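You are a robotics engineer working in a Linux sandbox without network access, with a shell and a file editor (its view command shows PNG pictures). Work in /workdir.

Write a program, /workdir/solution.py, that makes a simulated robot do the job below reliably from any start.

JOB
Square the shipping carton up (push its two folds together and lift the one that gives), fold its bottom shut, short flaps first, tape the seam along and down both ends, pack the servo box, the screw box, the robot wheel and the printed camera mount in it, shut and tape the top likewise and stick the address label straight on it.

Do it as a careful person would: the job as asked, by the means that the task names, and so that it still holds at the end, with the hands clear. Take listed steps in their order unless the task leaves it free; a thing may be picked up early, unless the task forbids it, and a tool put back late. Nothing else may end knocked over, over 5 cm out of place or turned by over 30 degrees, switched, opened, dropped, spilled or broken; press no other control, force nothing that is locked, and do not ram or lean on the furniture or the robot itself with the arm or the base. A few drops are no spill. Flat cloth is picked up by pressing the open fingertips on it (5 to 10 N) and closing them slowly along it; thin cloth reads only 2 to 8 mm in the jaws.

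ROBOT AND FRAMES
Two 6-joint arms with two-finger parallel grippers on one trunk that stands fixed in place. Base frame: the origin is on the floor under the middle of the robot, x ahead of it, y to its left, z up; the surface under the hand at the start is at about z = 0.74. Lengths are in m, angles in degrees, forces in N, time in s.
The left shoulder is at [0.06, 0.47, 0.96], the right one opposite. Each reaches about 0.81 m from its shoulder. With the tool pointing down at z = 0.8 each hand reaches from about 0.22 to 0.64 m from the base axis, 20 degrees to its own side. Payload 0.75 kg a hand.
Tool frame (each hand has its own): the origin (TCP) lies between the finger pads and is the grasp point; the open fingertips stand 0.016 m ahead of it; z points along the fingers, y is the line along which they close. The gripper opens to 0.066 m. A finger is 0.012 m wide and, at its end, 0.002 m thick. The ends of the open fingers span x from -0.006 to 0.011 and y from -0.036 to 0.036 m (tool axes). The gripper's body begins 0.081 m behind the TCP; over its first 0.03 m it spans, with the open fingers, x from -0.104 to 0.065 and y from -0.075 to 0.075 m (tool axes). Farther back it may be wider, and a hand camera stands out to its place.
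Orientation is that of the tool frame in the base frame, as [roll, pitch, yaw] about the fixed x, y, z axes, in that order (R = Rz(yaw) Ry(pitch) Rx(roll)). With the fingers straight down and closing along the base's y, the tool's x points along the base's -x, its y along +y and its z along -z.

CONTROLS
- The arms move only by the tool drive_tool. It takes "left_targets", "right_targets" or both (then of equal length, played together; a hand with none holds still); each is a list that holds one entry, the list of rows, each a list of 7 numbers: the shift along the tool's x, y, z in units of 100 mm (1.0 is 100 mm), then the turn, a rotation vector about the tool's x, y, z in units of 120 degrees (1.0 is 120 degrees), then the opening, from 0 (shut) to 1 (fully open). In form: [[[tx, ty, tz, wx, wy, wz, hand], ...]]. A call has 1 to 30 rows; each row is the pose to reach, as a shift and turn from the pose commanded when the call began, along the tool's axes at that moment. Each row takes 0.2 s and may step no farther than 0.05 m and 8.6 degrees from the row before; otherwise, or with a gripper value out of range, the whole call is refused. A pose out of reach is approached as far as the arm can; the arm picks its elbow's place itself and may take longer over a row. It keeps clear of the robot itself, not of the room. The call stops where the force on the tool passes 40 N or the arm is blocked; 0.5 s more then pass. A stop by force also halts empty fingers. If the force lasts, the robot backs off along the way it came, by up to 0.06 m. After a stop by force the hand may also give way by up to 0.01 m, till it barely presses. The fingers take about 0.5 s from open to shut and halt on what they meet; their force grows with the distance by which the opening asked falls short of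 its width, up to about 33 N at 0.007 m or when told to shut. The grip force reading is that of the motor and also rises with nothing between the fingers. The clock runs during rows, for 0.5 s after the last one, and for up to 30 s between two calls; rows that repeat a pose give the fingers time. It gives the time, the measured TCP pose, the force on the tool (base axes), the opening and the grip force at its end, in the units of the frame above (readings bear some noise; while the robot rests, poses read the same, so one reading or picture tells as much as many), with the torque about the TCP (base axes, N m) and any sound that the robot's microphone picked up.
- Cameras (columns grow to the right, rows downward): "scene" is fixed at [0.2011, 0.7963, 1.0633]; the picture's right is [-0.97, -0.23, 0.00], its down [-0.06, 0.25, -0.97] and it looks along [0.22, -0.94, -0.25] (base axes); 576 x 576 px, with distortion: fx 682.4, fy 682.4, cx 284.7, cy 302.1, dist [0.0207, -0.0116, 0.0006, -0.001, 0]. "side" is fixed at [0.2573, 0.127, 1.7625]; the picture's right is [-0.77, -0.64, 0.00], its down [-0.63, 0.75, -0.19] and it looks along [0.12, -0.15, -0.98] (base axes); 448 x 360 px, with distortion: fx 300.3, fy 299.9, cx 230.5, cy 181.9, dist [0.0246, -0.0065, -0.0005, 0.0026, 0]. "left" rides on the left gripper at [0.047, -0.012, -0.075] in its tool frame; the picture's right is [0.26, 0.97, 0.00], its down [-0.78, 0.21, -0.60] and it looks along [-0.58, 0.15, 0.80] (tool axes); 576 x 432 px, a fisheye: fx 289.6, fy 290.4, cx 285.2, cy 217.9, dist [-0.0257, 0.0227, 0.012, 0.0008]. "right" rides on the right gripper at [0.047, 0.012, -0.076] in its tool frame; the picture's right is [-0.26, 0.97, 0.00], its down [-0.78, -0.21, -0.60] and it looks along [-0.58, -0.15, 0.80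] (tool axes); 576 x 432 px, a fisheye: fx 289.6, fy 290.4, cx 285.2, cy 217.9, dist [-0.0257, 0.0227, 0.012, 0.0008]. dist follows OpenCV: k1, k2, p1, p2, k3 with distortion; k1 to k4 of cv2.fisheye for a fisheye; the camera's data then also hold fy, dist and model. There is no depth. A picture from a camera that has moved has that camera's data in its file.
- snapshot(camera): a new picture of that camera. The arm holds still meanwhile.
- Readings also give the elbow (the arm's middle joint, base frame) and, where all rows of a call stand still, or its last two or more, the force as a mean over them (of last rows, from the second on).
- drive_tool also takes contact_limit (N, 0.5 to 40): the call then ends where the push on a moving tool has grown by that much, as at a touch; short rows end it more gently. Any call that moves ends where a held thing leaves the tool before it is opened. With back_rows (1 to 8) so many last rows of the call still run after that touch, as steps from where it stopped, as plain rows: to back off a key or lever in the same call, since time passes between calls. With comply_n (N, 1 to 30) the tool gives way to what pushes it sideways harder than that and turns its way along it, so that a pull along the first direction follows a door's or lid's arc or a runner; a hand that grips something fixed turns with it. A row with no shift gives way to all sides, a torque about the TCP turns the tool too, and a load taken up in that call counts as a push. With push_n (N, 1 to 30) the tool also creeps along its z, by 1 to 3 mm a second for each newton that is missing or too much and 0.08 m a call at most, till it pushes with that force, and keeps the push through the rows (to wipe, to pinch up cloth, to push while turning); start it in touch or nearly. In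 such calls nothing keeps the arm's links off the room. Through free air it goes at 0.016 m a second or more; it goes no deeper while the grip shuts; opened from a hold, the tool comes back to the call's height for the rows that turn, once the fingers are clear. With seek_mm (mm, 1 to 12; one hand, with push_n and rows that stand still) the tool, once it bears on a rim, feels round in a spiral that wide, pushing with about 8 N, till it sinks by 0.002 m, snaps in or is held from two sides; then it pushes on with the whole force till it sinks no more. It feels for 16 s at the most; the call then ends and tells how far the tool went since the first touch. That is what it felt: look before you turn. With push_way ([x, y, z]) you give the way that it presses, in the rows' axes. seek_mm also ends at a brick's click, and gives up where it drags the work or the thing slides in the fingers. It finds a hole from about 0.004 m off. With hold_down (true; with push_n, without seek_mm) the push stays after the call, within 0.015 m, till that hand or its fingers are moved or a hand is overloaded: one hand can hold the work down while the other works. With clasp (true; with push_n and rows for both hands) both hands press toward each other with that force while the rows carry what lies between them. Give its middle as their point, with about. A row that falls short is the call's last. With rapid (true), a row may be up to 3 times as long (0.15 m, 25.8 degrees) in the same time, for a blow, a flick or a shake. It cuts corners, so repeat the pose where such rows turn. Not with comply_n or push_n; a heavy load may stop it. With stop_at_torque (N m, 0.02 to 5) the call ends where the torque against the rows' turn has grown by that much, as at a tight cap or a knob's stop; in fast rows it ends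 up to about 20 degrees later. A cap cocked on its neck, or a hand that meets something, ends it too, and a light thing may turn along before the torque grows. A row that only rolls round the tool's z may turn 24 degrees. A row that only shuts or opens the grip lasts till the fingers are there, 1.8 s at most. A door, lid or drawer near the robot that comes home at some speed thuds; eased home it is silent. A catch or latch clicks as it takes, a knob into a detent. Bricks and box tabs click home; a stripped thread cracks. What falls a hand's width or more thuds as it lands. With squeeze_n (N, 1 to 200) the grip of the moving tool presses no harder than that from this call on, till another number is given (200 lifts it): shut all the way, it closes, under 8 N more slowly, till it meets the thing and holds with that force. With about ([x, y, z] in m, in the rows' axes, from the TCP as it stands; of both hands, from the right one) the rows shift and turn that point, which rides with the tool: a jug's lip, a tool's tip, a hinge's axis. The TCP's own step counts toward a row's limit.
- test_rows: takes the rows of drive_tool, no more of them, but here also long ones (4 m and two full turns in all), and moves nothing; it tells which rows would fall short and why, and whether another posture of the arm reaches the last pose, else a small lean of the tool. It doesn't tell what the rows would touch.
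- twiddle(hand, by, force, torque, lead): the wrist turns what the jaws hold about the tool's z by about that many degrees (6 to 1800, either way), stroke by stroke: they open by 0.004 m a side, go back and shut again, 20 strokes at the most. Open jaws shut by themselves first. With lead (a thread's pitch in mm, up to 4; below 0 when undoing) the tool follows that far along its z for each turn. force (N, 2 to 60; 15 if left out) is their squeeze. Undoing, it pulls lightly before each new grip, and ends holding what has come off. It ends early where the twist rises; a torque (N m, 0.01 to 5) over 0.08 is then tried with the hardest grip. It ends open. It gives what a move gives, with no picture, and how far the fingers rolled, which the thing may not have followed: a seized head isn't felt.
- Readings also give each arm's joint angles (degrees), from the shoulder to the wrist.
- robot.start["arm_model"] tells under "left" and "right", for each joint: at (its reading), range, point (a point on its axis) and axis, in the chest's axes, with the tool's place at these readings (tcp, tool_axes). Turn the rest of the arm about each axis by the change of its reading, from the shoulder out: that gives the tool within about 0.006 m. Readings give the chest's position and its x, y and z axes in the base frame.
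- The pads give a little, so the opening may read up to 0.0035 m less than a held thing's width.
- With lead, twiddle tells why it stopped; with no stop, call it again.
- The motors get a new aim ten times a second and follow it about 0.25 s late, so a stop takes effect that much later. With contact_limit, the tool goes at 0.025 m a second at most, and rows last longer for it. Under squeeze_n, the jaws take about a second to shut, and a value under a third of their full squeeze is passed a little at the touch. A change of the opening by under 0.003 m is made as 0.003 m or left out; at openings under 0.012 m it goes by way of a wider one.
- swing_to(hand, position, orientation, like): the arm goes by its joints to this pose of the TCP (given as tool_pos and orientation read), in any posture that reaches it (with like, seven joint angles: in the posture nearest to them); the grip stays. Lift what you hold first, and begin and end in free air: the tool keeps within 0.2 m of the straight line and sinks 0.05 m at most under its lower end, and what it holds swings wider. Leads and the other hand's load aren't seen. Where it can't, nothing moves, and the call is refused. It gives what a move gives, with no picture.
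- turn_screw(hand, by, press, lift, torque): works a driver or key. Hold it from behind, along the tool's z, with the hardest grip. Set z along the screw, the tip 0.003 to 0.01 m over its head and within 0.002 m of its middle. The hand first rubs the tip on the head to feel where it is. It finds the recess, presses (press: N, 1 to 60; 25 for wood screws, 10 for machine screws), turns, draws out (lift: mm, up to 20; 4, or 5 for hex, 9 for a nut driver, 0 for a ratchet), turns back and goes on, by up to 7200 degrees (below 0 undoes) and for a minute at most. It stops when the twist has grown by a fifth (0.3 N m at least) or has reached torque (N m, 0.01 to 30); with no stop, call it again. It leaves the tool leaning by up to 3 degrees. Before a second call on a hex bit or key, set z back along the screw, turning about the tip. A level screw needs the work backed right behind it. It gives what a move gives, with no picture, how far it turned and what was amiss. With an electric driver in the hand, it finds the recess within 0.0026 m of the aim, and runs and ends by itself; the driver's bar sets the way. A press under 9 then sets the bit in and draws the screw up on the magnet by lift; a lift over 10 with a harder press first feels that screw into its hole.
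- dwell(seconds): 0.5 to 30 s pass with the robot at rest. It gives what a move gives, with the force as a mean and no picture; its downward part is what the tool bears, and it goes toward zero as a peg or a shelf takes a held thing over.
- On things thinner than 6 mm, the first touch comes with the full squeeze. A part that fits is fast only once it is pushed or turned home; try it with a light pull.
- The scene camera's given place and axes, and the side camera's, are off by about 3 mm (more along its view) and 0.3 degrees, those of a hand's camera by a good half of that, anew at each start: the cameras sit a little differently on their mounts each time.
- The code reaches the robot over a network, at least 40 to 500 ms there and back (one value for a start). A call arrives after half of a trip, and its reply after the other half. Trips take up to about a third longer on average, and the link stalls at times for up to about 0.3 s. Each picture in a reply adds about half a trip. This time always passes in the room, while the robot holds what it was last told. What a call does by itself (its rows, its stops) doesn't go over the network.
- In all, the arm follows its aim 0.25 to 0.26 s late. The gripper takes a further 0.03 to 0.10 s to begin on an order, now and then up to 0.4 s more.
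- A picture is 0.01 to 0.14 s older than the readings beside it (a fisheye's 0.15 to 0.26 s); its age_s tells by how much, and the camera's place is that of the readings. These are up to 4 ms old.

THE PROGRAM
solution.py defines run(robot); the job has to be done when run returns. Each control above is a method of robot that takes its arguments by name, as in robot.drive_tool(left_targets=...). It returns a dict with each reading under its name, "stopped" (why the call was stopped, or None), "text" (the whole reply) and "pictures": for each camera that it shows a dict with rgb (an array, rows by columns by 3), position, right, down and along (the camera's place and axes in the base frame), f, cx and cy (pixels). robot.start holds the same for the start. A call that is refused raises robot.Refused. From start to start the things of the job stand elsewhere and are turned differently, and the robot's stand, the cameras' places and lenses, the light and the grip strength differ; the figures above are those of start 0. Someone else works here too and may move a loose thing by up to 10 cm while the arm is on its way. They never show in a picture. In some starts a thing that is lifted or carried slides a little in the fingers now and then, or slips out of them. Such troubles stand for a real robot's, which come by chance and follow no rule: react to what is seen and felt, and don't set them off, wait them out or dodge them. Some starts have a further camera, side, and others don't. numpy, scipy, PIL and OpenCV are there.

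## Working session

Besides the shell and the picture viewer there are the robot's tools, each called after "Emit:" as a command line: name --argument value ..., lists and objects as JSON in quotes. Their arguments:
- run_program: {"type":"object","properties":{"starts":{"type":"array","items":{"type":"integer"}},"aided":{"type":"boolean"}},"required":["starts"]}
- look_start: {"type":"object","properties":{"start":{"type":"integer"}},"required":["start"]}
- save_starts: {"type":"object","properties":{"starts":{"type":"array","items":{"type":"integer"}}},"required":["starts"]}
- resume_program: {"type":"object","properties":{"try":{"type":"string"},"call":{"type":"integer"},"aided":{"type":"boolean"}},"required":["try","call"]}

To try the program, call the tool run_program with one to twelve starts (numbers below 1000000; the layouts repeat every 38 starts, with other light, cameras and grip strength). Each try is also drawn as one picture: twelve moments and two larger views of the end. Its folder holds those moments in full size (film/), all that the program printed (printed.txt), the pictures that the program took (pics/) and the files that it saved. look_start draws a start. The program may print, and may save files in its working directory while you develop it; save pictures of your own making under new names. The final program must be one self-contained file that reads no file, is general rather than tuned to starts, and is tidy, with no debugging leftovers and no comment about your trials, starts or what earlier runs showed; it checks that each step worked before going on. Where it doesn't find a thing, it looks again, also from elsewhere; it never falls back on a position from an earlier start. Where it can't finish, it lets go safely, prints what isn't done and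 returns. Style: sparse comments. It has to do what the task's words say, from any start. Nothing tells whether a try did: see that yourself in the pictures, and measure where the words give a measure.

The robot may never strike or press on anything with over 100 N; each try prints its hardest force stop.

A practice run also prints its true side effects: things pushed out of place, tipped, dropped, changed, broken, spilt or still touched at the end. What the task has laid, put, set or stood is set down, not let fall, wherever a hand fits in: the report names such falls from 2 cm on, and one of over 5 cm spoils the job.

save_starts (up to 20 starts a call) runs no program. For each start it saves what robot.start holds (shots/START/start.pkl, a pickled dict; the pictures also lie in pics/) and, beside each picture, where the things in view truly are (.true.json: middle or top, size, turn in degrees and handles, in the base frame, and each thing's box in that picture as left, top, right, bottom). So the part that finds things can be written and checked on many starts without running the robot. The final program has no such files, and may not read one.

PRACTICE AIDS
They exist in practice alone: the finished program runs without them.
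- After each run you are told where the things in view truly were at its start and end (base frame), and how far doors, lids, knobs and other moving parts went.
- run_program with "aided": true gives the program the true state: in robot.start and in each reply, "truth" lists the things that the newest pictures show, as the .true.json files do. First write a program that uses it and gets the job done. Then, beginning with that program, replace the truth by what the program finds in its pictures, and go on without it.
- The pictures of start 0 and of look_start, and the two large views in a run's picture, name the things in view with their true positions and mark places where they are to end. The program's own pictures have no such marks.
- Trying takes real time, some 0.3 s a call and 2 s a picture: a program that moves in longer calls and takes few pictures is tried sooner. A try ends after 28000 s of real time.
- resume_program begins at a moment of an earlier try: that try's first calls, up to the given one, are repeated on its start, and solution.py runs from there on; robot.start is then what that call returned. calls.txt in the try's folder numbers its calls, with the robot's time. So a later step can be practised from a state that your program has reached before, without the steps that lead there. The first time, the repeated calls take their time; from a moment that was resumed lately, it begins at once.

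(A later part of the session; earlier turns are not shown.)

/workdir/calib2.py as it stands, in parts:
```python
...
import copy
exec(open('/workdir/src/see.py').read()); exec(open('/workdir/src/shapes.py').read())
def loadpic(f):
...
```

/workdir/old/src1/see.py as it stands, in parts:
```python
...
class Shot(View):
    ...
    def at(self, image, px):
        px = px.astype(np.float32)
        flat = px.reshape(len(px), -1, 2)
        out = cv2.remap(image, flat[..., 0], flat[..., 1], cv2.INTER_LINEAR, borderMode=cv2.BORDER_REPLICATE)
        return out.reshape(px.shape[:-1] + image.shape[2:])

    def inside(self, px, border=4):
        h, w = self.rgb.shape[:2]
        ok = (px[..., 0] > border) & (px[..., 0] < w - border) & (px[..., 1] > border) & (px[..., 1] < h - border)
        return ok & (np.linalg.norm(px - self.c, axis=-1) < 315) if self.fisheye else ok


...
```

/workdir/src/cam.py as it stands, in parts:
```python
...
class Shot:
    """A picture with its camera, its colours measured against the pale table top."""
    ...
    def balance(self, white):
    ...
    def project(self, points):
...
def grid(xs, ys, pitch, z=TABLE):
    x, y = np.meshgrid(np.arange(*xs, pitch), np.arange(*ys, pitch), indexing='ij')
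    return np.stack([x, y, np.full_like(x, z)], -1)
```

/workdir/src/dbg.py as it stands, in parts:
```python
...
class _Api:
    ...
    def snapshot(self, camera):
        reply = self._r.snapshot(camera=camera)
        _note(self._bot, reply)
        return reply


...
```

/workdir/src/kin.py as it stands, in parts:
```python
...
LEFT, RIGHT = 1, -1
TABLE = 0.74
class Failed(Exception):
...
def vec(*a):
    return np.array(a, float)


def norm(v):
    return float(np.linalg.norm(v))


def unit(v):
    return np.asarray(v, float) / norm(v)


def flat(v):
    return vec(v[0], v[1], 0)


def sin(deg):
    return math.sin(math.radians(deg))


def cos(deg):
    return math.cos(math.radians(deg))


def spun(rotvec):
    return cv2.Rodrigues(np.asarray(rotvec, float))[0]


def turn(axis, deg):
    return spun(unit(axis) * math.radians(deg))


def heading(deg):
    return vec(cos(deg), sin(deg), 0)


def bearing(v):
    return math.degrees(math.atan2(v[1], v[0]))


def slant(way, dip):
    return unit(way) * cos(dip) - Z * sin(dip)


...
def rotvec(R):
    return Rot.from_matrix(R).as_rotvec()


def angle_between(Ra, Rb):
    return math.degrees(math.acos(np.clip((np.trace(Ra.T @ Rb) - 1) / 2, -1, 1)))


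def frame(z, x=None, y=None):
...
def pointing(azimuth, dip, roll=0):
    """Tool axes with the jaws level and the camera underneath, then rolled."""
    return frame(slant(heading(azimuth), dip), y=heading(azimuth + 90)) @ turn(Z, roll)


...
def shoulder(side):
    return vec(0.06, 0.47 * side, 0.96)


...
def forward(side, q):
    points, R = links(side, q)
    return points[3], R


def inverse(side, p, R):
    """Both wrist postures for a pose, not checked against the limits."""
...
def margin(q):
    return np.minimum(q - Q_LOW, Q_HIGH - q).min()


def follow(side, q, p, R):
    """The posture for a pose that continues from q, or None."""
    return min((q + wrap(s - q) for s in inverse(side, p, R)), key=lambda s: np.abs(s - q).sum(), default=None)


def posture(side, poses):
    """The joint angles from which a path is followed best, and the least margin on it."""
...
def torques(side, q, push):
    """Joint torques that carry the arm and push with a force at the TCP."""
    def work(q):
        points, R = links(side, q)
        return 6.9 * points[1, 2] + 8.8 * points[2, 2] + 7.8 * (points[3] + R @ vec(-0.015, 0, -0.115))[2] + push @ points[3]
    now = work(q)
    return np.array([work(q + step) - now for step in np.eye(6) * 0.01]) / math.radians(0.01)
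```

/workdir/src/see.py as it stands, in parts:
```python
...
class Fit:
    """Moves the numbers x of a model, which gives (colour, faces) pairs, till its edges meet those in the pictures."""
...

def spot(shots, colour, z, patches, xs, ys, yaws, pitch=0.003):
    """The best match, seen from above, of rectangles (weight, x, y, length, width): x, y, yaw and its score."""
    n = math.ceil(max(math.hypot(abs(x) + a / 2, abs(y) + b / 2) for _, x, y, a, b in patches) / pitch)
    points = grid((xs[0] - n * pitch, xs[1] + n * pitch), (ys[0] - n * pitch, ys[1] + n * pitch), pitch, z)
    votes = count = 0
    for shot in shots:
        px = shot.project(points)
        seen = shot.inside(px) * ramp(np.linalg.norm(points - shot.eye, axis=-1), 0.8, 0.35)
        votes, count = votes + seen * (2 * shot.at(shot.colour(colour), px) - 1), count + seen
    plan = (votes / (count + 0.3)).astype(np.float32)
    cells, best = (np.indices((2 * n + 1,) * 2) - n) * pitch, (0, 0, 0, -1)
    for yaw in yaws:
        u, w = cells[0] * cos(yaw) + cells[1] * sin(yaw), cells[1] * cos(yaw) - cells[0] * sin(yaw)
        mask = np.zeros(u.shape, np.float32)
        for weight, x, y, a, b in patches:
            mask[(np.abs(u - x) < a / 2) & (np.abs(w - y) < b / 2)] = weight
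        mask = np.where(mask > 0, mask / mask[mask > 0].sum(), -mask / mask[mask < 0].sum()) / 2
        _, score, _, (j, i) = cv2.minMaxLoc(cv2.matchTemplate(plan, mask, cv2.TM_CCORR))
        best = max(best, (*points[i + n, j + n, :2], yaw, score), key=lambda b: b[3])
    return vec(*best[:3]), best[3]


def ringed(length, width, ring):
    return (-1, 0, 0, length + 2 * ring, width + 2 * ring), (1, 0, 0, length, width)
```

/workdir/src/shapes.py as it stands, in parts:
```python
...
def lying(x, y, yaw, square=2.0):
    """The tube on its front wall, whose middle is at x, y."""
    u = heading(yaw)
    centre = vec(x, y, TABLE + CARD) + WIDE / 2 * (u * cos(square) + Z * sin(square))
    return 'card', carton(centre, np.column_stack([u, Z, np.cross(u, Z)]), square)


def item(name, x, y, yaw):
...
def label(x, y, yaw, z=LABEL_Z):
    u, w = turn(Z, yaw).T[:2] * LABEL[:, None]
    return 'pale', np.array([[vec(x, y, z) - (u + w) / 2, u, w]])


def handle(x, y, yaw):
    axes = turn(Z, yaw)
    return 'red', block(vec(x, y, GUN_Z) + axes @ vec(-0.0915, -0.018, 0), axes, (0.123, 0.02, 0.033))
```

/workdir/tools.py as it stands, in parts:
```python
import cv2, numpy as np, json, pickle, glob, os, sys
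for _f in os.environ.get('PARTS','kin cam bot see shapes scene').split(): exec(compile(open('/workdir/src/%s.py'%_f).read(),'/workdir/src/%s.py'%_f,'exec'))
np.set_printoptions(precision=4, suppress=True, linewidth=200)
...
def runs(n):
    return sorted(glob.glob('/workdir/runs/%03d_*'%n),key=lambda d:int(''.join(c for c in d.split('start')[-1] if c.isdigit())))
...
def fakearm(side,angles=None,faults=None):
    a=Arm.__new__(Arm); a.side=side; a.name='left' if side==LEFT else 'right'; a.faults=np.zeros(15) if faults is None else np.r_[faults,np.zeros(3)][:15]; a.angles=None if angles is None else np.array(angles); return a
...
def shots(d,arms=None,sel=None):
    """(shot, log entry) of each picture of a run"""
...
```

```bash
cd /workdir; cat > src/bot.py <<'E'


# -------------------------------------------------------------------- arms

YIELD = vec(0.65, 0.121, 0.095, 0.35, 0.3, 1.0)
DRAG, DRAG_PER_TORQUE = vec(0.13, 0.17, 0.46, 0.17, 0.2, 0.25), vec(0, 0.07, 0, 0.3, 0, 0)
FAULTS = np.r_[1.2, 0.3, 0.3, 3.0, 2.0, 3.0, [0.002] * 3, [0.003] * 3, [0.005] * 3]
OPEN, TIP = 0.066, 0.016
FREE = np.zeros(3)


def between(a, b, t):
    return (a[0] + (b[0] - a[0]) * t, a[1] @ spun(rotvec(a[1].T @ b[1]) * t), *(u + (v - u) * t for u, v in zip(a[2:], b[2:])))


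class Arm:
    """One arm in true coordinates: it allows for its joints' offsets, sag and friction."""

    def __init__(self, side, reply):
        self.side, self.name = side, 'left' if side == LEFT else 'right'
        self.faults, self.way = 0 * FAULTS, np.zeros(6)
        self.white = self.fingers = None
        self.read(reply)
        self.opening = self.gap
        self.rest()

    def read(self, reply):
        R = Rot.from_euler('xyz', reply[self.name + '_orientation'], degrees=True).as_matrix()
        self.reading = vec(*reply[self.name + '_tool_pos']), R
        rough = np.delete(vec(*reply[self.name + '_joint angles']), 2)
        fine = follow(self.side, rough, *self.reading)
        self.angles = fine if fine is not None and np.abs(fine - rough).max() < 0.3 else rough
        self.gap, self.force = reply[self.name + '_finger_gap'], vec(*reply[self.name + '_ft_force'])

    def rest(self):
        self.sent, self.goal, self.aim = self.reading, self.pose, self.q
        self.trim, self.push = np.zeros(6), FREE

    def recalibrate(self, faults):
        self.aim, self.faults = self.aim + (faults - self.faults)[:6], faults
        self.goal = self.posed(self.aim)

    def posed(self, q):
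        p, R = forward(self.side, q)
        return p + self.faults[12:], R

    @property
    def q(self):
        return self.angles + self.faults[:6]

    @property
    def pose(self):
        return self.posed(self.q)

    @property
    def short(self):
        return self.goal[0] - self.pose[0]

    def command(self, p, R, push):
        """What to send so that the tool comes to a pose and pushes there with a force."""
        q = follow(self.side, self.aim, p - self.faults[12:], R)
        if q is None or margin(q) < -2:
            raise Failed('the %s hand cannot reach %s' % (self.name, np.round(p, 2)))
        self.way = np.clip(self.way + (q - self.aim) / 0.15, -1, 1)
        self.trim = self.trim * math.exp(-norm(q - self.aim) / 150)
        self.aim, self.goal, self.push = q, (p, R), push
        load = torques(self.side, q, push)
        q = q - self.faults[:6] + YIELD * load + self.way * (DRAG + DRAG_PER_TORQUE * np.abs(load)) + self.trim
        q[2] = max(q[2], 13)
        return forward(self.side, q)

    def correct(self, gain=1.0, most=6.0):
        error = self.aim - self.q
        error[np.abs(error) < 0.1] = 0
        self.way = np.where(error * self.way < 0, np.sign(error), self.way)
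        self.trim = np.clip(self.trim + gain * error, -most, most)

    def ease(self, poses):
        return posture(self.side, [(pose[0] - self.faults[12:], pose[1]) for pose in poses])[1]


class Robot:
    def __init__(self, robot):
        self.api = robot
        self.left, self.right = self.arms = Arm(LEFT, robot.start), Arm(RIGHT, robot.start)
        self.heard, self.stopped = '', None

    def take(self, reply):
        for arm in self.arms:
            arm.read(reply)
        self.heard += ' '.join(line for line in reply['text'].split('\n') if line.startswith('heard')) + ' '
        return reply

    def move(self, ways, step=0.04, spin=7.0, **options):
        """Takes each arm through its waypoints (place, axes, opening, push); None keeps a value. False if stopped."""
        self.heard = ''
        now = {arm: (*arm.goal, arm.opening, arm.push) for arm in ways}
        rows = {arm: [] for arm in ways}
        for k in range(max(map(len, ways.values()))):
            then = {}
            for arm, way in ways.items():
                point = (tuple(way[min(k, len(way) - 1)]) + (None,) * 4)[:4]
                then[arm] = tuple(old if new is None else new for old, new in zip(now[arm], point))
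            n = math.ceil(max(max(norm(then[arm][0] - now[arm][0]) / step, angle_between(then[arm][1], now[arm][1]) / spin,
                                  norm(then[arm][3] - now[arm][3]) / 4, 0.5) for arm in ways) - 1e-6)
            for arm in ways:
                rows[arm] += [between(now[arm], then[arm], (i + 1) / n) for i in range(n)]
            now = then
        kept = {arm: dict(vars(arm)) for arm in ways}
        try:
            rows = {arm: [(*arm.command(p, R, push), gap) for p, R, gap, push in way] for arm, way in rows.items()}
        except Failed:
            for arm in ways:
                vars(arm).update(kept[arm])
            raise
        return self.play(rows, **options)

    def play(self, rows, **options):
        last = {arm: (*arm.sent, arm.opening) for arm in rows}
        steps = []
        for poses in zip(*rows.values()):
            poses = dict(zip(rows, poses))
            n = math.ceil(max(max(norm(poses[arm][0] - last[arm][0]) / 0.0495, angle_between(poses[arm][1], last[arm][1]) / 8.5, 1)
                              for arm in rows))
            steps += [{arm: between(last[arm], poses[arm], (i + 1) / n) for arm in rows} for i in range(n)]
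            last = poses
        size = math.ceil(len(steps) / math.ceil(len(steps) / 30))
        for i in range(0, len(steps), size):
            part, targets = steps[i:i + size], {}
            for arm in rows:
                p0, R0 = arm.sent
                targets[arm.name + '_targets'] = [[
                    [*map(float, R0.T @ (p - p0) * 10), *map(float, np.degrees(rotvec(R0.T @ R)) / 120), float(np.clip(gap / OPEN, 0, 1))]
                    for p, R, gap in (s[arm] for s in part)]]
            reply = self.take(self.api.drive_tool(**targets, **options))
            self.stopped = reply['stopped']
            for arm in rows:
                *arm.sent, arm.opening = part[-1][arm]
                if self.stopped:
                    arm.rest()
                elif arm.name + ' hand out of reach' in reply['text']:
                    arm.sent = arm.reading
            if self.stopped:
                return False
        return True

    def settle(self, *arms, within=0.002, tries=2):
        for _ in range(tries):
            off = [arm for arm in arms if norm(arm.short) > within]
            if off:
                for arm in off:
                    arm.correct()
                self.move({arm: [()] for arm in off})

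    def grip(self, arm, opening, **options):
        return self.move({arm: [(None, None, opening)] * 2}, **options)

    def wait(self, seconds):
        self.take(self.api.dwell(seconds=seconds))

    def swing(self, arm, q):
        arm.aim, arm.trim = q, np.zeros(6)
        p, R = arm.command(*arm.posed(q), FREE)
        reply = self.take(self.api.swing_to(hand=arm.name, position=p.tolist(), like=np.insert(q, 2, 0).tolist(),
                                            orientation=Rot.from_matrix(R).as_euler('xyz', degrees=True).tolist()))
        arm.sent = p, R
        if reply['stopped']:
            arm.rest()

    def travel(self, paths, height, opening=None):
        """Brings each arm, by way of a safe height, to the start of its path in the posture that suits the path."""
        ways = {}
        for arm, path in paths.items():
            q, least = posture(arm.side, [(pose[0] - arm.faults[12:], pose[1]) for pose in path])
            if q is None or least < -5:
                raise Failed('the %s hand cannot reach %s' % (arm.name, np.round(path[0][0], 2)))
            p, R = path[0][:2]
            start, end = (highest(arm, *pose, height) for pose in (arm.goal, (p, R)))
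            q0, q1 = follow(arm.side, arm.aim, start, arm.goal[1]), follow(arm.side, q, end, R)
            way = [(start, arm.goal[1])]
            n = math.ceil(max(norm(end - start) / 0.04, np.abs(q1 - q0).max() / 7, 1))
            way += [(start + (end - start) * t, forward(arm.side, q0 + (q1 - q0) * t)[1], opening) for t in np.linspace(0, 1, n + 1)[1:]]
            if not joins(arm, way, q1):
                way = [(start, arm.goal[1])] + [(*arm.posed(q0 + (q1 - q0) * t), opening) for t in np.linspace(0, 1, n + 1)[1:]]
                if not joins(arm, way, q1) or min(w[0][2] for w in way) < min(start[2], end[2]) - 0.02:
                    self.move({arm: way[:1]})
                    self.swing(arm, q1)
                    way = []
            ways[arm] = way + [(p, R, opening)]
        longest = max(map(len, ways.values()))
        return self.move({arm: way[:-1] + way[-2:-1] * (longest - len(way)) + way[-1:] for arm, way in ways.items()}, step=0.045, spin=8)

    def look(self, arm):
        shot = Shot(self.api.snapshot(camera=arm.name)['pictures'][arm.name], arm.white, arm)
        shot.fingers = arm.fingers if arm.gap > 0.06 else None
        return shot


def highest(arm, p, R, height):
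    """The point over p, up to a height, that the arm still reaches."""
    for z in np.arange(height, p[2], -0.02):
        if arm.ease([(vec(p[0], p[1], z), R)]) > 0:
            return vec(p[0], p[1], z)
    return p


def joins(arm, way, end):
    q = arm.aim
    for pose in way:
        q = follow(arm.side, q, pose[0] - arm.faults[12:], pose[1])
        if q is None or margin(q) < 2 or abs(q[4]) < 8:
            return False
    return np.abs(q - end).max() < 20
E
cat > src/room.py <<'E'


# ---------------------------------------------------------------- clearance

def solid(x, y, yaw, size, ahead=0.0, aside=0.0):
    """A cuboid that stands on the table: its centre, axes and half size."""
    axes = turn(Z, yaw)
    return vec(x, y, TABLE) + axes @ vec(ahead, aside, size[2] / 2), axes, vec(*size) / 2


def clearance(points, solids):
    return min((np.linalg.norm(np.maximum(np.abs((points - centre) @ axes) - half, 0), axis=1).min()
                for centre, axes, half in solids), default=1.0)


def hand_points(poses, opening):
    fingers = [(x, s * (opening / 2 + out), z) for s in (1, -1) for x in (-0.006, 0.008)
               for out, z in ((0.002, TIP), (0.008, -0.01), (0.016, -0.035), (0.026, -0.06))]
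    rail = [(x, y, z) for x in (-0.03, 0.022) for y in (-0.075, -0.04, 0, 0.04, 0.075) for z in (-0.081, -0.105)]
    bracket = [(x, y, z) for y in (-0.021, 0.021) for x, z in ((-0.065, -0.085), (-0.104, -0.098), (-0.104, -0.135))]
    own = np.array(fingers + rail + bracket)
    return np.concatenate([pose[0] + own @ pose[1].T for pose in poses])


def footprint(x, y, yaw, length, width, ahead=0.0):
    u, w = np.meshgrid(np.linspace(-0.5, 0.5, 13) * length + ahead, np.linspace(-0.5, 0.5, 9) * width)
    return vec(x, y, TABLE + 0.005) + np.outer(u, heading(yaw)) + np.outer(w, heading(yaw + 90))


def flat_print(place):
    return footprint(*place, 0.366, 0.252, WIDE / 2)


def by_tip(tip, R):
    return tip - TIP * R[:, 2], R
E
cat > t3.py <<'E'
import os; os.environ['PARTS']='kin cam bot see shapes scene room'
from tools import *
L,R=fakearm(LEFT),fakearm(RIGHT)
def q5(arm,pose):
    s=inverse(arm.side,*pose); return '%3d/%2d'%(s[0][4],min(99,s[0][2]-14)) if s else '   -  '
for x in (0.34,0.40,0.46):
  for y in (0.08,0.0,-0.06,-0.12):
    print(x,'%5.2f'%y,*[q5(L,by_tip(vec(x,y,0.74),frame(slant(heading(az),e),x=-heading(az+90)))) for e in (55,) for az in (-65,-80,-95,-110,-125)],'|',*[q5(L,by_tip(vec(x+0.01,y-0.075,0.9),frame(slant(heading(az),e),x=-heading(az+90)))) for e in (55,) for az in (-65,-80,-95,-110,-125)])
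E
python3 t3.py
```

```text
0.34  0.08   9/99  18/99  29/95  39/88  50/79 |  27/83  34/81  45/75  57/67  70/57
0.34  0.00   5/87  16/85  28/80  41/72  53/62 |  34/63  39/61  49/54  62/44  77/28
0.34 -0.06  11/73  19/71  31/65  44/56  58/44 |  44/42  47/39  57/31  74/ 9    -  
0.34 -0.12  21/54  26/52  36/46  51/34  71/ 8 |    -      -      -      -      -  
0.4  0.08  11/94  23/89  34/83  46/74  58/64 |  32/73  40/69  52/62  65/52  79/37
0.4  0.00  12/78  23/74  35/67  49/58  63/45 |  40/52  47/47  58/38  74/21    -  
0.4 -0.06  18/63  26/59  39/51  53/39  71/18 |  52/25  59/18    -      -      -  
0.4 -0.12  28/42  34/38  47/27    -      -   |    -      -      -      -      -  
0.46  0.08  17/82  29/76  42/68  55/58  68/45 |  39/60  48/54  61/44  76/28    -  
0.46  0.00  20/65  31/60  44/51  59/38  78/13 |  49/35  57/26    -      -      -  
0.46 -0.06  26/49  36/43  50/31    -      -   |    -      -      -      -      -  
0.46 -0.12  39/21  51/ 7    -      -      -   |    -      -      -      -      -  
```

```bash
cd /workdir; cat > src/scene.py <<'E'


# ------------------------------------------------------------------ finding

PLACE = vec(0.02, 0.02, 15)
BENCH = (0.2, 0.7), (-0.35, 0.42)


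def around(place, reach=0.13):
    return tuple((v - reach, v + reach) for v in place[:2])


def spot_flat(shots):
    (x, y, yaw), score = spot(shots, 'card', TABLE, ringed(0.36, 0.25, 0.04), ((0.25, 0.65), (-0.55, 0.2)), range(-175, 5, 5), 0.006)
    return np.r_[(x, y) - WIDE / 2 * heading(yaw)[:2], yaw]


def spot_item(shots, name, area=BENCH):
    colour, size = ITEMS[name]
    if colour == 'orange':
        return spot(shots, colour, TABLE + size[2], ringed(0.034, 0.034, 0.014), area, (0, 45), 0.002)
    return spot(shots, colour, TABLE + 0.6 * size[2], ringed(*size[:2], 0.018), area, range(0, 180, 15))


def calibrate(arms, shots):
    """Finds each arm's joint and camera offsets as those with which all its pictures agree about the flat carton and two boxes."""
    def things(x, which, count):
        for arm, faults in zip(which, x[3 * count:].reshape(len(which), -1)):
            for shot in shots[arm]:
                shot.place(faults)
        return [lying(*x[:3])] + [item(name, *x[3 + 3 * i:6 + 3 * i]) for i, name in enumerate(boxes[:count - 1])]

    left, right = arms
    boxes, rough = list(ITEMS)[:2], (36, 28, 22, 16, 12, 8, 5)
    first = Fit(shots[right], lambda x: things(x, [right], 1), np.r_[spot_flat(shots[right]), 0 * FAULTS], np.r_[PLACE * 2, FAULTS], rough)
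    places = np.concatenate([first.x[:3]] + [spot_item(shots[left], name)[0] for name in boxes])
    second = Fit(shots[left], lambda x: things(x, [left], 3), np.r_[places, 0 * FAULTS], np.r_[PLACE / 2, PLACE * 2, PLACE * 2, FAULTS], rough)
    both = Fit(shots[left] + shots[right], lambda x: things(x, arms, 3), np.r_[second.x, first.x[3:]],
               np.r_[np.tile(PLACE * 2, 3), FAULTS, FAULTS], (16, 10, 6, 4, 3), np.r_[second.x[:9], 0 * FAULTS, 0 * FAULTS])
    things(both.x, arms, 3)
    return both.x[9:].reshape(2, -1) if both.share > 0.65 else None


def find_flat(shots):
    fit = Fit(shots, lambda x: [lying(*x)], spot_flat(shots), PLACE)
    return fit.x if fit.share > 0.6 else None


def find_item(shots, name, area=BENCH):
    place, score = spot_item(shots, name, area)
    if name == 'robot wheel' or score < 0.25:
        return place if score >= 0.25 else None
    fits = [Fit(shots, lambda x: [item(name, *x)], place + (0, 0, k), PLACE, (10, 6, 4, 3)) for k in (0, 45, 90, 135)]
    best = max(fits, key=lambda fit: fit.share)
    return best.x if best.share > 0.3 else None


def find_label(shots, area=((0.35, 0.75), (-0.3, 0.4))):
    """The label's middle and the way from its loose end to the feeder."""
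    patches = (-1, 0, 0, 0.17, 0.17), (1, 0, 0, 0.115, 0.115), (-1, -0.026, 0, *LABEL), (0, -0.08, 0, 0.04, 0.2)
    (x, y, yaw), score = spot(shots, 'slate', LABEL_Z, patches, area, range(-70, 71, 7), 0.004)
    fit = Fit(shots, lambda x: [label(*x)], (x - 0.026 * cos(yaw), y - 0.026 * sin(yaw), yaw), PLACE, (10, 6, 4, 3))
    return fit.x if score > 0.25 and fit.share > 0.25 else None


def find_gun(shots, area=((0.3, 0.68), (-0.78, -0.2))):
    patches = (-1, -0.035, 0, 0.28, 0.11), (1, -0.09, -0.018, 0.12, 0.022), (1, 0.036, 0.01, 0.05, 0.05)
    place, score = spot(shots, 'red', GUN_Z + 0.02, patches, area, range(-60, 61, 5), 0.004)
    fit = Fit(shots, lambda x: [handle(*x)], place, PLACE, (10, 6, 4, 3))
    return fit.x if score > 0.35 and fit.share > 0.3 else None


def find_rims(shots):
    """Where the table ends towards the robot and on the left."""
    def rim(points, axis):
        top = np.mean([np.where(s.inside(px := s.project(points)), 2 * s.at(s.colour('pale'), px) - 1, 0) for s in shots], 0)
        run = np.cumsum(np.percentile(top, 70, axis=1 - axis))
        return run.argmin() if axis == 0 else run.argmax()
    front = 0.15 + 0.005 * rim(grid((0.15, 0.4), (-0.55, 0.2), 0.005), 0)
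    return front, 0.1 + 0.005 * rim(grid((front + 0.02, 0.55), (0.1, 0.6), 0.005), 1)
E
python3 - <<'E'
s=open('/workdir/src/see.py').read()
s=s.replace("def spot(shots, colour, z, patches, xs, ys, yaws, pitch=0.003):","def spot(shots, colour, z, patches, area, yaws, pitch=0.003):")
s=s.replace("points = grid((xs[0] - n * pitch, xs[1] + n * pitch), (ys[0] - n * pitch, ys[1] + n * pitch), pitch, z)","points = grid(*((low - n * pitch, high + n * pitch) for low, high in area), pitch, z)")
open('/workdir/src/see.py','w').write(s)
s=open('/workdir/tools.py').read().replace("'kin cam bot see shapes scene'","'kin cam bot see shapes scene room'")
open('/workdir/tools.py','w').write(s)
E
cat > t1.py <<'E'
from tools import *
import time
def load(d):
    A={'left':fakearm(LEFT),'right':fakearm(RIGHT)}
    S=shots(d,A,sel=range(8)); T=things([j for s,j in S])
    sh={A[n]:[s for s,j in S if j['pic'][0]==n] for n in A}
    for a,ss in sh.items():
        m=cv2.dilate((np.max([s.light for s in ss],0)<-0.6).astype(np.float32),np.ones((5,5)))
        for s in ss: s.fingers=m
    return A,sh,T
if __name__=='__main__':
  L=pickle.load(open('layouts.pkl','rb'))
  for d in runs(45)+runs(46):
    A,sh,T=load(d)
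    f=calibrate([A['left'],A['right']],sh); al=sum(sh.values(),[])
    r=find_rims(al); L[int(d.split('start')[-1])]['rims']=r
    print(d.split('_')[-1],np.round(r,3),[x is not None for x in (find_flat(al),find_label(al),find_gun(al))])
  pickle.dump(L,open('layouts.pkl','wb'))
E
python3 t1.py
```

```text
start0 [0.225 0.395] [True, True, True]
start1 [0.275 0.44 ] [True, True, True]
start2 [0.275 0.285] [True, True, True]
start3 [0.22 0.44] [True, True, True]
start4 [0.22 0.45] [True, True, True]
start5 [0.225 0.4  ] [True, True, True]
start6 [0.28  0.395] [True, True, True]
start7 [0.225 0.34 ] [True, True, True]
start8 [0.275 0.24 ] [True, True, True]
start9 [0.215 0.34 ] [True, True, True]
start10 [0.225 0.245] [True, True, True]
start11 [0.275 0.34 ] [True, True, True]
start12 [0.28  0.285] [True, True, True]
```

```bash
cd /workdir; cat > src/plan.py <<'E'


# ----------------------------------------------------------------- planning

def grasps(name, place):
    """Tool poses that close on two opposite sides of an item, each with the width between them."""
    colour, size = ITEMS[name]
    turns = range(0, 360, 30) if colour == 'orange' else (90, 270) if colour == 'yellow' else (0, 180, 90, 270)
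    for k in turns:
        width = size[0] if k % 180 else size[1]
        for dip in (90, 78, 66, 54, 42, 102, 114) if width < 0.06 else ():
            yield (vec(place[0], place[1], TABLE + 0.021), pointing(place[2] + k, dip)), width, k, dip


def hover(pose, by=0.1):
    return pose[0] + by * unit(Z - pose[1][:, 2]), pose[1]


def edge_on(tip, azimuth, dip):
    """Shut fingers with the flat of their tip ahead."""
    return by_tip(tip, frame(slant(heading(azimuth), dip), x=-heading(azimuth + 90)))


def near_fold(place, skew, raised=0.0, dip=55):
    """The left hand at the fold that stays down; raised turns that fold up about the front wall's other end."""
    tip = vec(place[0], place[1], TABLE) + heading(place[2]) * (LONG / 2 - 0.003 - LONG * cos(raised)) + Z * LONG * sin(raised)
    return edge_on(tip, place[2] + skew, 55 + (dip - 55) * raised / 50)


def far_fold(place, square):
    """The right hand at the fold that rises."""
    tip = vec(place[0], place[1], TABLE) + heading(place[2]) * (LONG / 2 + 0.004 + WIDE * cos(square)) + Z * (WIDE - 0.005) * sin(square)
    return edge_on(tip, place[2] + 180, 80)


def stand_path(start, end, depth):
    """The hand that holds the right flap while the tube turns from its front wall onto the end that is depth from its middle."""
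    path = []
    for t in np.linspace(0, 1, 10):
        x, y, yaw = start + (end - start) * t
        tip = 90 * t
        centre = vec(x, y, TABLE + 0.0785 * cos(tip) + depth * sin(tip))
        path.append((centre + 0.1068 * heading(yaw) - 0.113 * slant(heading(yaw + 90), tip), pointing(yaw + 90, 30 + tip)))
    return path


def presses(place, spots):
    return [vec(place[0], place[1], TABLE + 0.011) + turn(Z, place[2]) @ spot for spot in spots]
E
cat > src/job1.py <<'E'


# ------------------------------------------------------------------ the job

SURVEY = (((0.34, 0.10, 1.03, -25, 95), (0.32, -0.47, 1.05, 0, 95)), ((0.33, 0.24, 1.05, -10, 102), (0.36, -0.22, 1.06, 0, 104)),
          ((0.42, 0.14, 1.0, -90, 62), (0.42, -0.33, 1.0, 90, 66)), ((0.30, 0.12, 1.02, -10, 66), (0.30, -0.25, 1.02, 5, 68)))
FARTHER = (((0.33, 0.02, 1.02, -50, 80), (0.33, -0.58, 1.03, -20, 85)), ((0.42, 0.3, 1.03, -20, 85), (0.38, -0.1, 1.02, 40, 80)))
HIGH = 1.05


def posed(x, y, z, azimuth, dip):
    return vec(x, y, z), pointing(azimuth, dip)


class Bench:
    """Knows where the things lie, and moves the items and the flat carton about."""

    def __init__(self, robot):
        self.bot = Robot(robot)
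        self.left, self.right = self.arms = self.bot.arms
        self.items, self.gun, self.label = {}, None, None

    def views(self, stations):
        shots = {arm: [] for arm in self.arms}
        for station in stations:
            self.bot.travel({arm: [posed(*where)] for arm, where in zip(self.arms, station)}, 0, OPEN)
            for arm in self.arms:
                shots[arm].append(self.bot.look(arm))
        return shots

    def survey(self):
        for arm in self.arms:
            self.bot.swing(arm, arm.q)
        shots = {arm: [] for arm in self.arms}
        for stations in (SURVEY, FARTHER, SURVEY):
            for arm, more in self.views(stations).items():
                shots[arm] += more
                arm.white = np.median([shot.white for shot in shots[arm]], 0)
                dark = np.max([shot.light for shot in shots[arm]], 0) < -0.6
                arm.fingers = cv2.dilate(dark.astype(np.float32), np.ones((5, 5)))
                for shot in shots[arm]:
                    shot.balance(arm.white)
                    shot.fingers = arm.fingers
            faults = calibrate(self.arms, shots)
            if faults is None:
                continue
            for arm, found in zip(self.arms, faults):
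                arm.recalibrate(found)
            every = shots[self.left] + shots[self.right]
            self.flat, self.label, self.gun = find_flat(every), find_label(every), find_gun(every)
            self.items = {name: find_item(every, name) for name in ITEMS}
            if not any(place is None for place in (self.flat, self.label, self.gun, *self.items.values())):
                self.front, self.end = find_rims(every)
                return
        raise Failed('the carton, the items, the label and the tape gun were not all found')

    def fixtures(self):
        return [solid(*self.label, (0.122, 0.122, 0.078), 0.026), solid(*self.label, (*LABEL, 0.078)),
                solid(*self.gun, (0.13, 0.03, 0.048), -0.09, -0.018), solid(*self.gun, (0.07, 0.104, 0.06), 0.036, 0.01),
                solid(*self.gun, (0.104, 0.07, 0.06), 0.036, 0.01), solid(*self.gun, (0.07, 0.06, 0.06), 0.12, -0.033)]

    def loose(self, but=None):
        return [solid(*place, ITEMS[name][1]) for name, place in self.items.items() if name != but]

    def watch(self, target, arms=None, wide=1.0):
        """Pictures of a spot from both sides."""
        paths = {}
        for arm in arms or self.arms:
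            azimuth = bearing(target - shoulder(arm.side))
            options = [(target - wide * far * slant(heading(azimuth + k), dip), pointing(azimuth + k, dip + 10))
                       for dip in (62, 52, 42, 72, 32) for k in (0, -20, 20) for far in (0.24, 0.3)]
            paths[arm] = [next((pose for pose in options if arm.ease([pose]) > 12 and pose[0][2] > target[2] + 0.15),
                               max(options, key=lambda pose: arm.ease([pose])))]
        self.bot.travel(paths, 0.98, OPEN)
        return [self.bot.look(arm) for arm in paths]

    def rest(self, *arms):
        self.bot.travel({arm: [posed(0.3, 0.36 * arm.side, HIGH, -25 * arm.side, 85)] for arm in arms}, HIGH, OPEN)

    def choose_site(self):
        """Where the carton is to stand: in reach of both hands, with room to be turned."""
        def cost(p):
            return abs(p[1] + 0.14) + abs(p[0] - 0.35) + 5 * max(0, 0.15 - clearance(p[None], self.fixtures()))
        spots = grid((self.front + 0.09, 0.45), (-0.25, -0.09), 0.005).reshape(-1, 3)
        self.site = np.r_[min(spots, key=cost)[:2], -82]

    def opening(self, place, slack=1.0):
        """How the left hand leans if the carton can be opened and stood up from this place, else None."""
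        solids = self.fixtures()
        spread = flat_print(place)
        if spread[:, 0].max() > max(0.59, flat_print(self.flat)[:, 0].max()) or place[0] < self.front + 0.075 * slack:
            return None
        fars = [far_fold(place, square) for square in (0, 45, 90)]
        backed = [(fars[0][0] + 0.015 * heading(place[2]), fars[0][1])]
        if clearance(spread, solids) < 0.01 * slack - 0.004 or clearance(hand_points(fars + backed, 0), solids) < 0.012 * slack:
            return None
        if self.right.ease(fars) < 16 * slack or self.right.ease(stand_path(place, self.site, 0.126)[::3]) < 8 * slack:
            return None
        if any(clearance(footprint(*(place + (self.site - place) * t), 0.22, 0.252 - 0.07 * t), solids) < 0.012 * slack for t in (0.3, 0.6)):
            return None
        for skew in (0, -12, -24):
            low = near_fold(place, skew)
            backed = (low[0] - 0.015 * heading(place[2]), low[1])
            if self.left.ease([low]) > 20 * slack and clearance(hand_points([low, backed], 0), solids) > 0.015 * slack:
                for dip in (55, 45, 35):
                    if self.left.ease([near_fold(place, skew, raised, dip) for raised in (0, 25, 52)]) > 14 * slack:
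                        return skew, dip
        return None

    def choose_flat(self):
        """The place nearest to where the flat carton lies from which it can be opened."""
        if self.opening(self.flat, 0.8):
            return self.flat
        places = [vec(x, y, yaw) for x in np.arange(0.3, 0.47, 0.015) for y in np.arange(-0.24, 0.03, 0.015) for yaw in range(-115, -59, 5)]
        places.sort(key=lambda place: norm((place - self.flat) * (1, 1, 0.003)))
        for slack in (1.3, 1.0, 0.6):
            for place in places:
                if self.opening(place, slack):
                    return place
        raise Failed('there is no room to open the carton')
E
cat > t3.py <<'E'
import os; os.environ['PARTS']='kin cam bot see shapes scene room plan job1'
from tools import *
import time
LAY=pickle.load(open('layouts.pkl','rb'))
def bench(i,cls=None):
    r=LAY[i]; b=(cls or Bench).__new__(cls or Bench); b.left,b.right=b.arms=fakearm(LEFT),fakearm(RIGHT)
    b.flat=r['flat']; b.label=r['address label']; b.items={n:r[n] for n in ITEMS}
    C=b.flat[:2]+0.255*heading(b.flat[2])[:2]
    b.gun=r.get('red tape gun',vec(0.46,flat_print(b.flat)[:,1].min()-0.09,5)); b.front,b.end=r.get('rims',(0.225 if min(p[0] for p in b.items.values())<0.315 else 0.275,max(0.24,max(p[1] for p in b.items.values())+0.06)))
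    return b
if __name__=='__main__':
  for i in range(38):
    b=bench(i); t=time.time(); b.choose_site()
    try: p=b.choose_flat()
    except Failed: print(i,'none',b.site); continue
    print(i,b.site[:2].round(3),b.flat.round(2),'->',p.round(2) if p is not b.flat else 'ok',b.opening(p,0.6),'%.1f'%(time.time()-t))
E
python3 t3.py
```

```text
0 [ 0.35 -0.14] [   0.43   -0.12 -117.  ] -> [   0.36    0.   -100.  ] (0, 55) 1.5
1 [ 0.365 -0.14 ] [  0.39  -0.04 -77.  ] -> [  0.38   0.03 -95.  ] (0, 55) 0.3
2 [ 0.365 -0.14 ] [   0.46   -0.22 -112.  ] -> [  0.34  -0.21 -60.  ] (0, 55) 2.2
3 [ 0.35 -0.14] [   0.46   -0.1  -109.  ] -> [   0.41   -0.04 -105.  ] (0, 55) 1.3
4 [ 0.35 -0.14] [  0.43   0.   -92.  ] -> [  0.38   0.03 -95.  ] (-12, 55) 0.2
5 [ 0.35 -0.14] [  0.35  -0.1  -63.  ] -> [  0.33   0.   -95.  ] (-24, 55) 1.8
6 [ 0.37 -0.14] [  0.46  -0.09 -97.  ] -> [   0.41    0.03 -100.  ] (0, 55) 0.5
7 [ 0.35 -0.14] [  0.4   -0.15 -68.  ] -> [  0.34   0.   -95.  ] (0, 55) 2.0
8 [ 0.365 -0.14 ] [   0.52   -0.25 -123.  ] -> [   0.39    0.03 -100.  ] (0, 55) 0.9
9 [ 0.35 -0.14] [   0.41   -0.14 -111.  ] -> [   0.36    0.   -100.  ] (0, 55) 1.9
10 [ 0.35 -0.14] [  0.42  -0.22 -90.  ] -> [  0.34   0.   -95.  ] (0, 55) 1.9
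11 [ 0.365 -0.14 ] [  0.4   -0.09 -68.  ] -> [  0.38   0.03 -95.  ] (0, 55) 0.7
12 [ 0.37 -0.14] [  0.42  -0.16 -90.  ] -> [   0.36   -0.01 -100.  ] (0, 55) 1.3
13 [ 0.365 -0.14 ] [   0.55   -0.18 -101.  ] -> [  0.38   0.03 -95.  ] (0, 55) 0.9
14 [ 0.35 -0.14] [   0.38   -0.06 -115.  ] -> [  0.32   0.03 -90.  ] (0, 55) 1.8
15 [ 0.365 -0.14 ] [  0.41  -0.12 -66.  ] -> [   0.36   -0.01 -100.  ] (0, 55) 1.8
16 [ 0.35 -0.14] [   0.39   -0.17 -108.  ] -> [   0.36    0.   -100.  ] (0, 55) 2.2
17 [ 0.365 -0.14 ] [  0.4   -0.25 -68.  ] -> [   0.41    0.   -100.  ] (0, 55) 0.9
18 [ 0.35  -0.155] [   0.44   -0.2  -106.  ] -> [  0.34  -0.21 -60.  ] (0, 55) 2.7
19 [ 0.35 -0.14] [  0.38  -0.15 -71.  ] -> [  0.36   0.03 -95.  ] (0, 55) 1.1
20 [ 0.365 -0.14 ] [  0.42  -0.19 -77.  ] -> [  0.38   0.03 -95.  ] (0, 55) 0.8
21 [ 0.365 -0.14 ] [  0.46  -0.2  -91.  ] -> [  0.34  -0.21 -60.  ] (0, 55) 1.9
22 [ 0.365 -0.14 ] [  0.46  -0.18 -90.  ] -> [  0.38   0.03 -95.  ] (0, 55) 0.7
23 [ 0.35 -0.14] [  0.41  -0.06 -85.  ] -> [  0.38   0.03 -95.  ] (0, 55) 0.6
24 none [  0.365  -0.24  -82.   ]
25 [ 0.365 -0.14 ] [  0.42  -0.05 -69.  ] -> [   0.41    0.   -100.  ] (0, 55) 0.4
26 [ 0.365 -0.14 ] [  0.52  -0.12 -90.  ] -> [   0.41    0.   -100.  ] (0, 55) 0.7
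27 [ 0.35 -0.14] [   0.4    -0.15 -106.  ] -> [  0.34   0.   -95.  ] (0, 55) 2.1
28 [ 0.365 -0.14 ] [  0.49  -0.22 -81.  ] -> [  0.41  -0.22 -60.  ] (0, 35) 2.3
29 [ 0.365 -0.14 ] [  0.52  -0.13 -95.  ] -> [  0.38   0.03 -95.  ] (0, 55) 0.9
30 [ 0.35 -0.14] [  0.42  -0.22 -90.  ] -> [  0.34   0.   -95.  ] (0, 55) 2.0
31 [ 0.365 -0.14 ] [  0.45  -0.12 -67.  ] -> [   0.36   -0.01 -100.  ] (0, 55) 2.0
32 [ 0.35 -0.14] [  0.35  -0.19 -81.  ] -> [  0.3    0.03 -90.  ] (0, 55) 2.4
33 [ 0.35 -0.14] [   0.41   -0.17 -105.  ] -> [  0.34   0.   -95.  ] (0, 55) 2.4
34 [ 0.365 -0.14 ] [  0.45  -0.08 -82.  ] -> [   0.36   -0.07 -105.  ] (-12, 55) 2.2
35 [ 0.35 -0.14] [   0.38   -0.15 -100.  ] -> [  0.38   0.03 -95.  ] (0, 55) 1.0
36 [ 0.35 -0.14] [  0.42  -0.22 -90.  ] -> [  0.34   0.   -95.  ] (0, 55) 1.9
37 [ 0.365 -0.14 ] [ 0.36 -0.12 -5.  ] -> [  0.34   0.   -90.  ] (0, 55) 1.8
```

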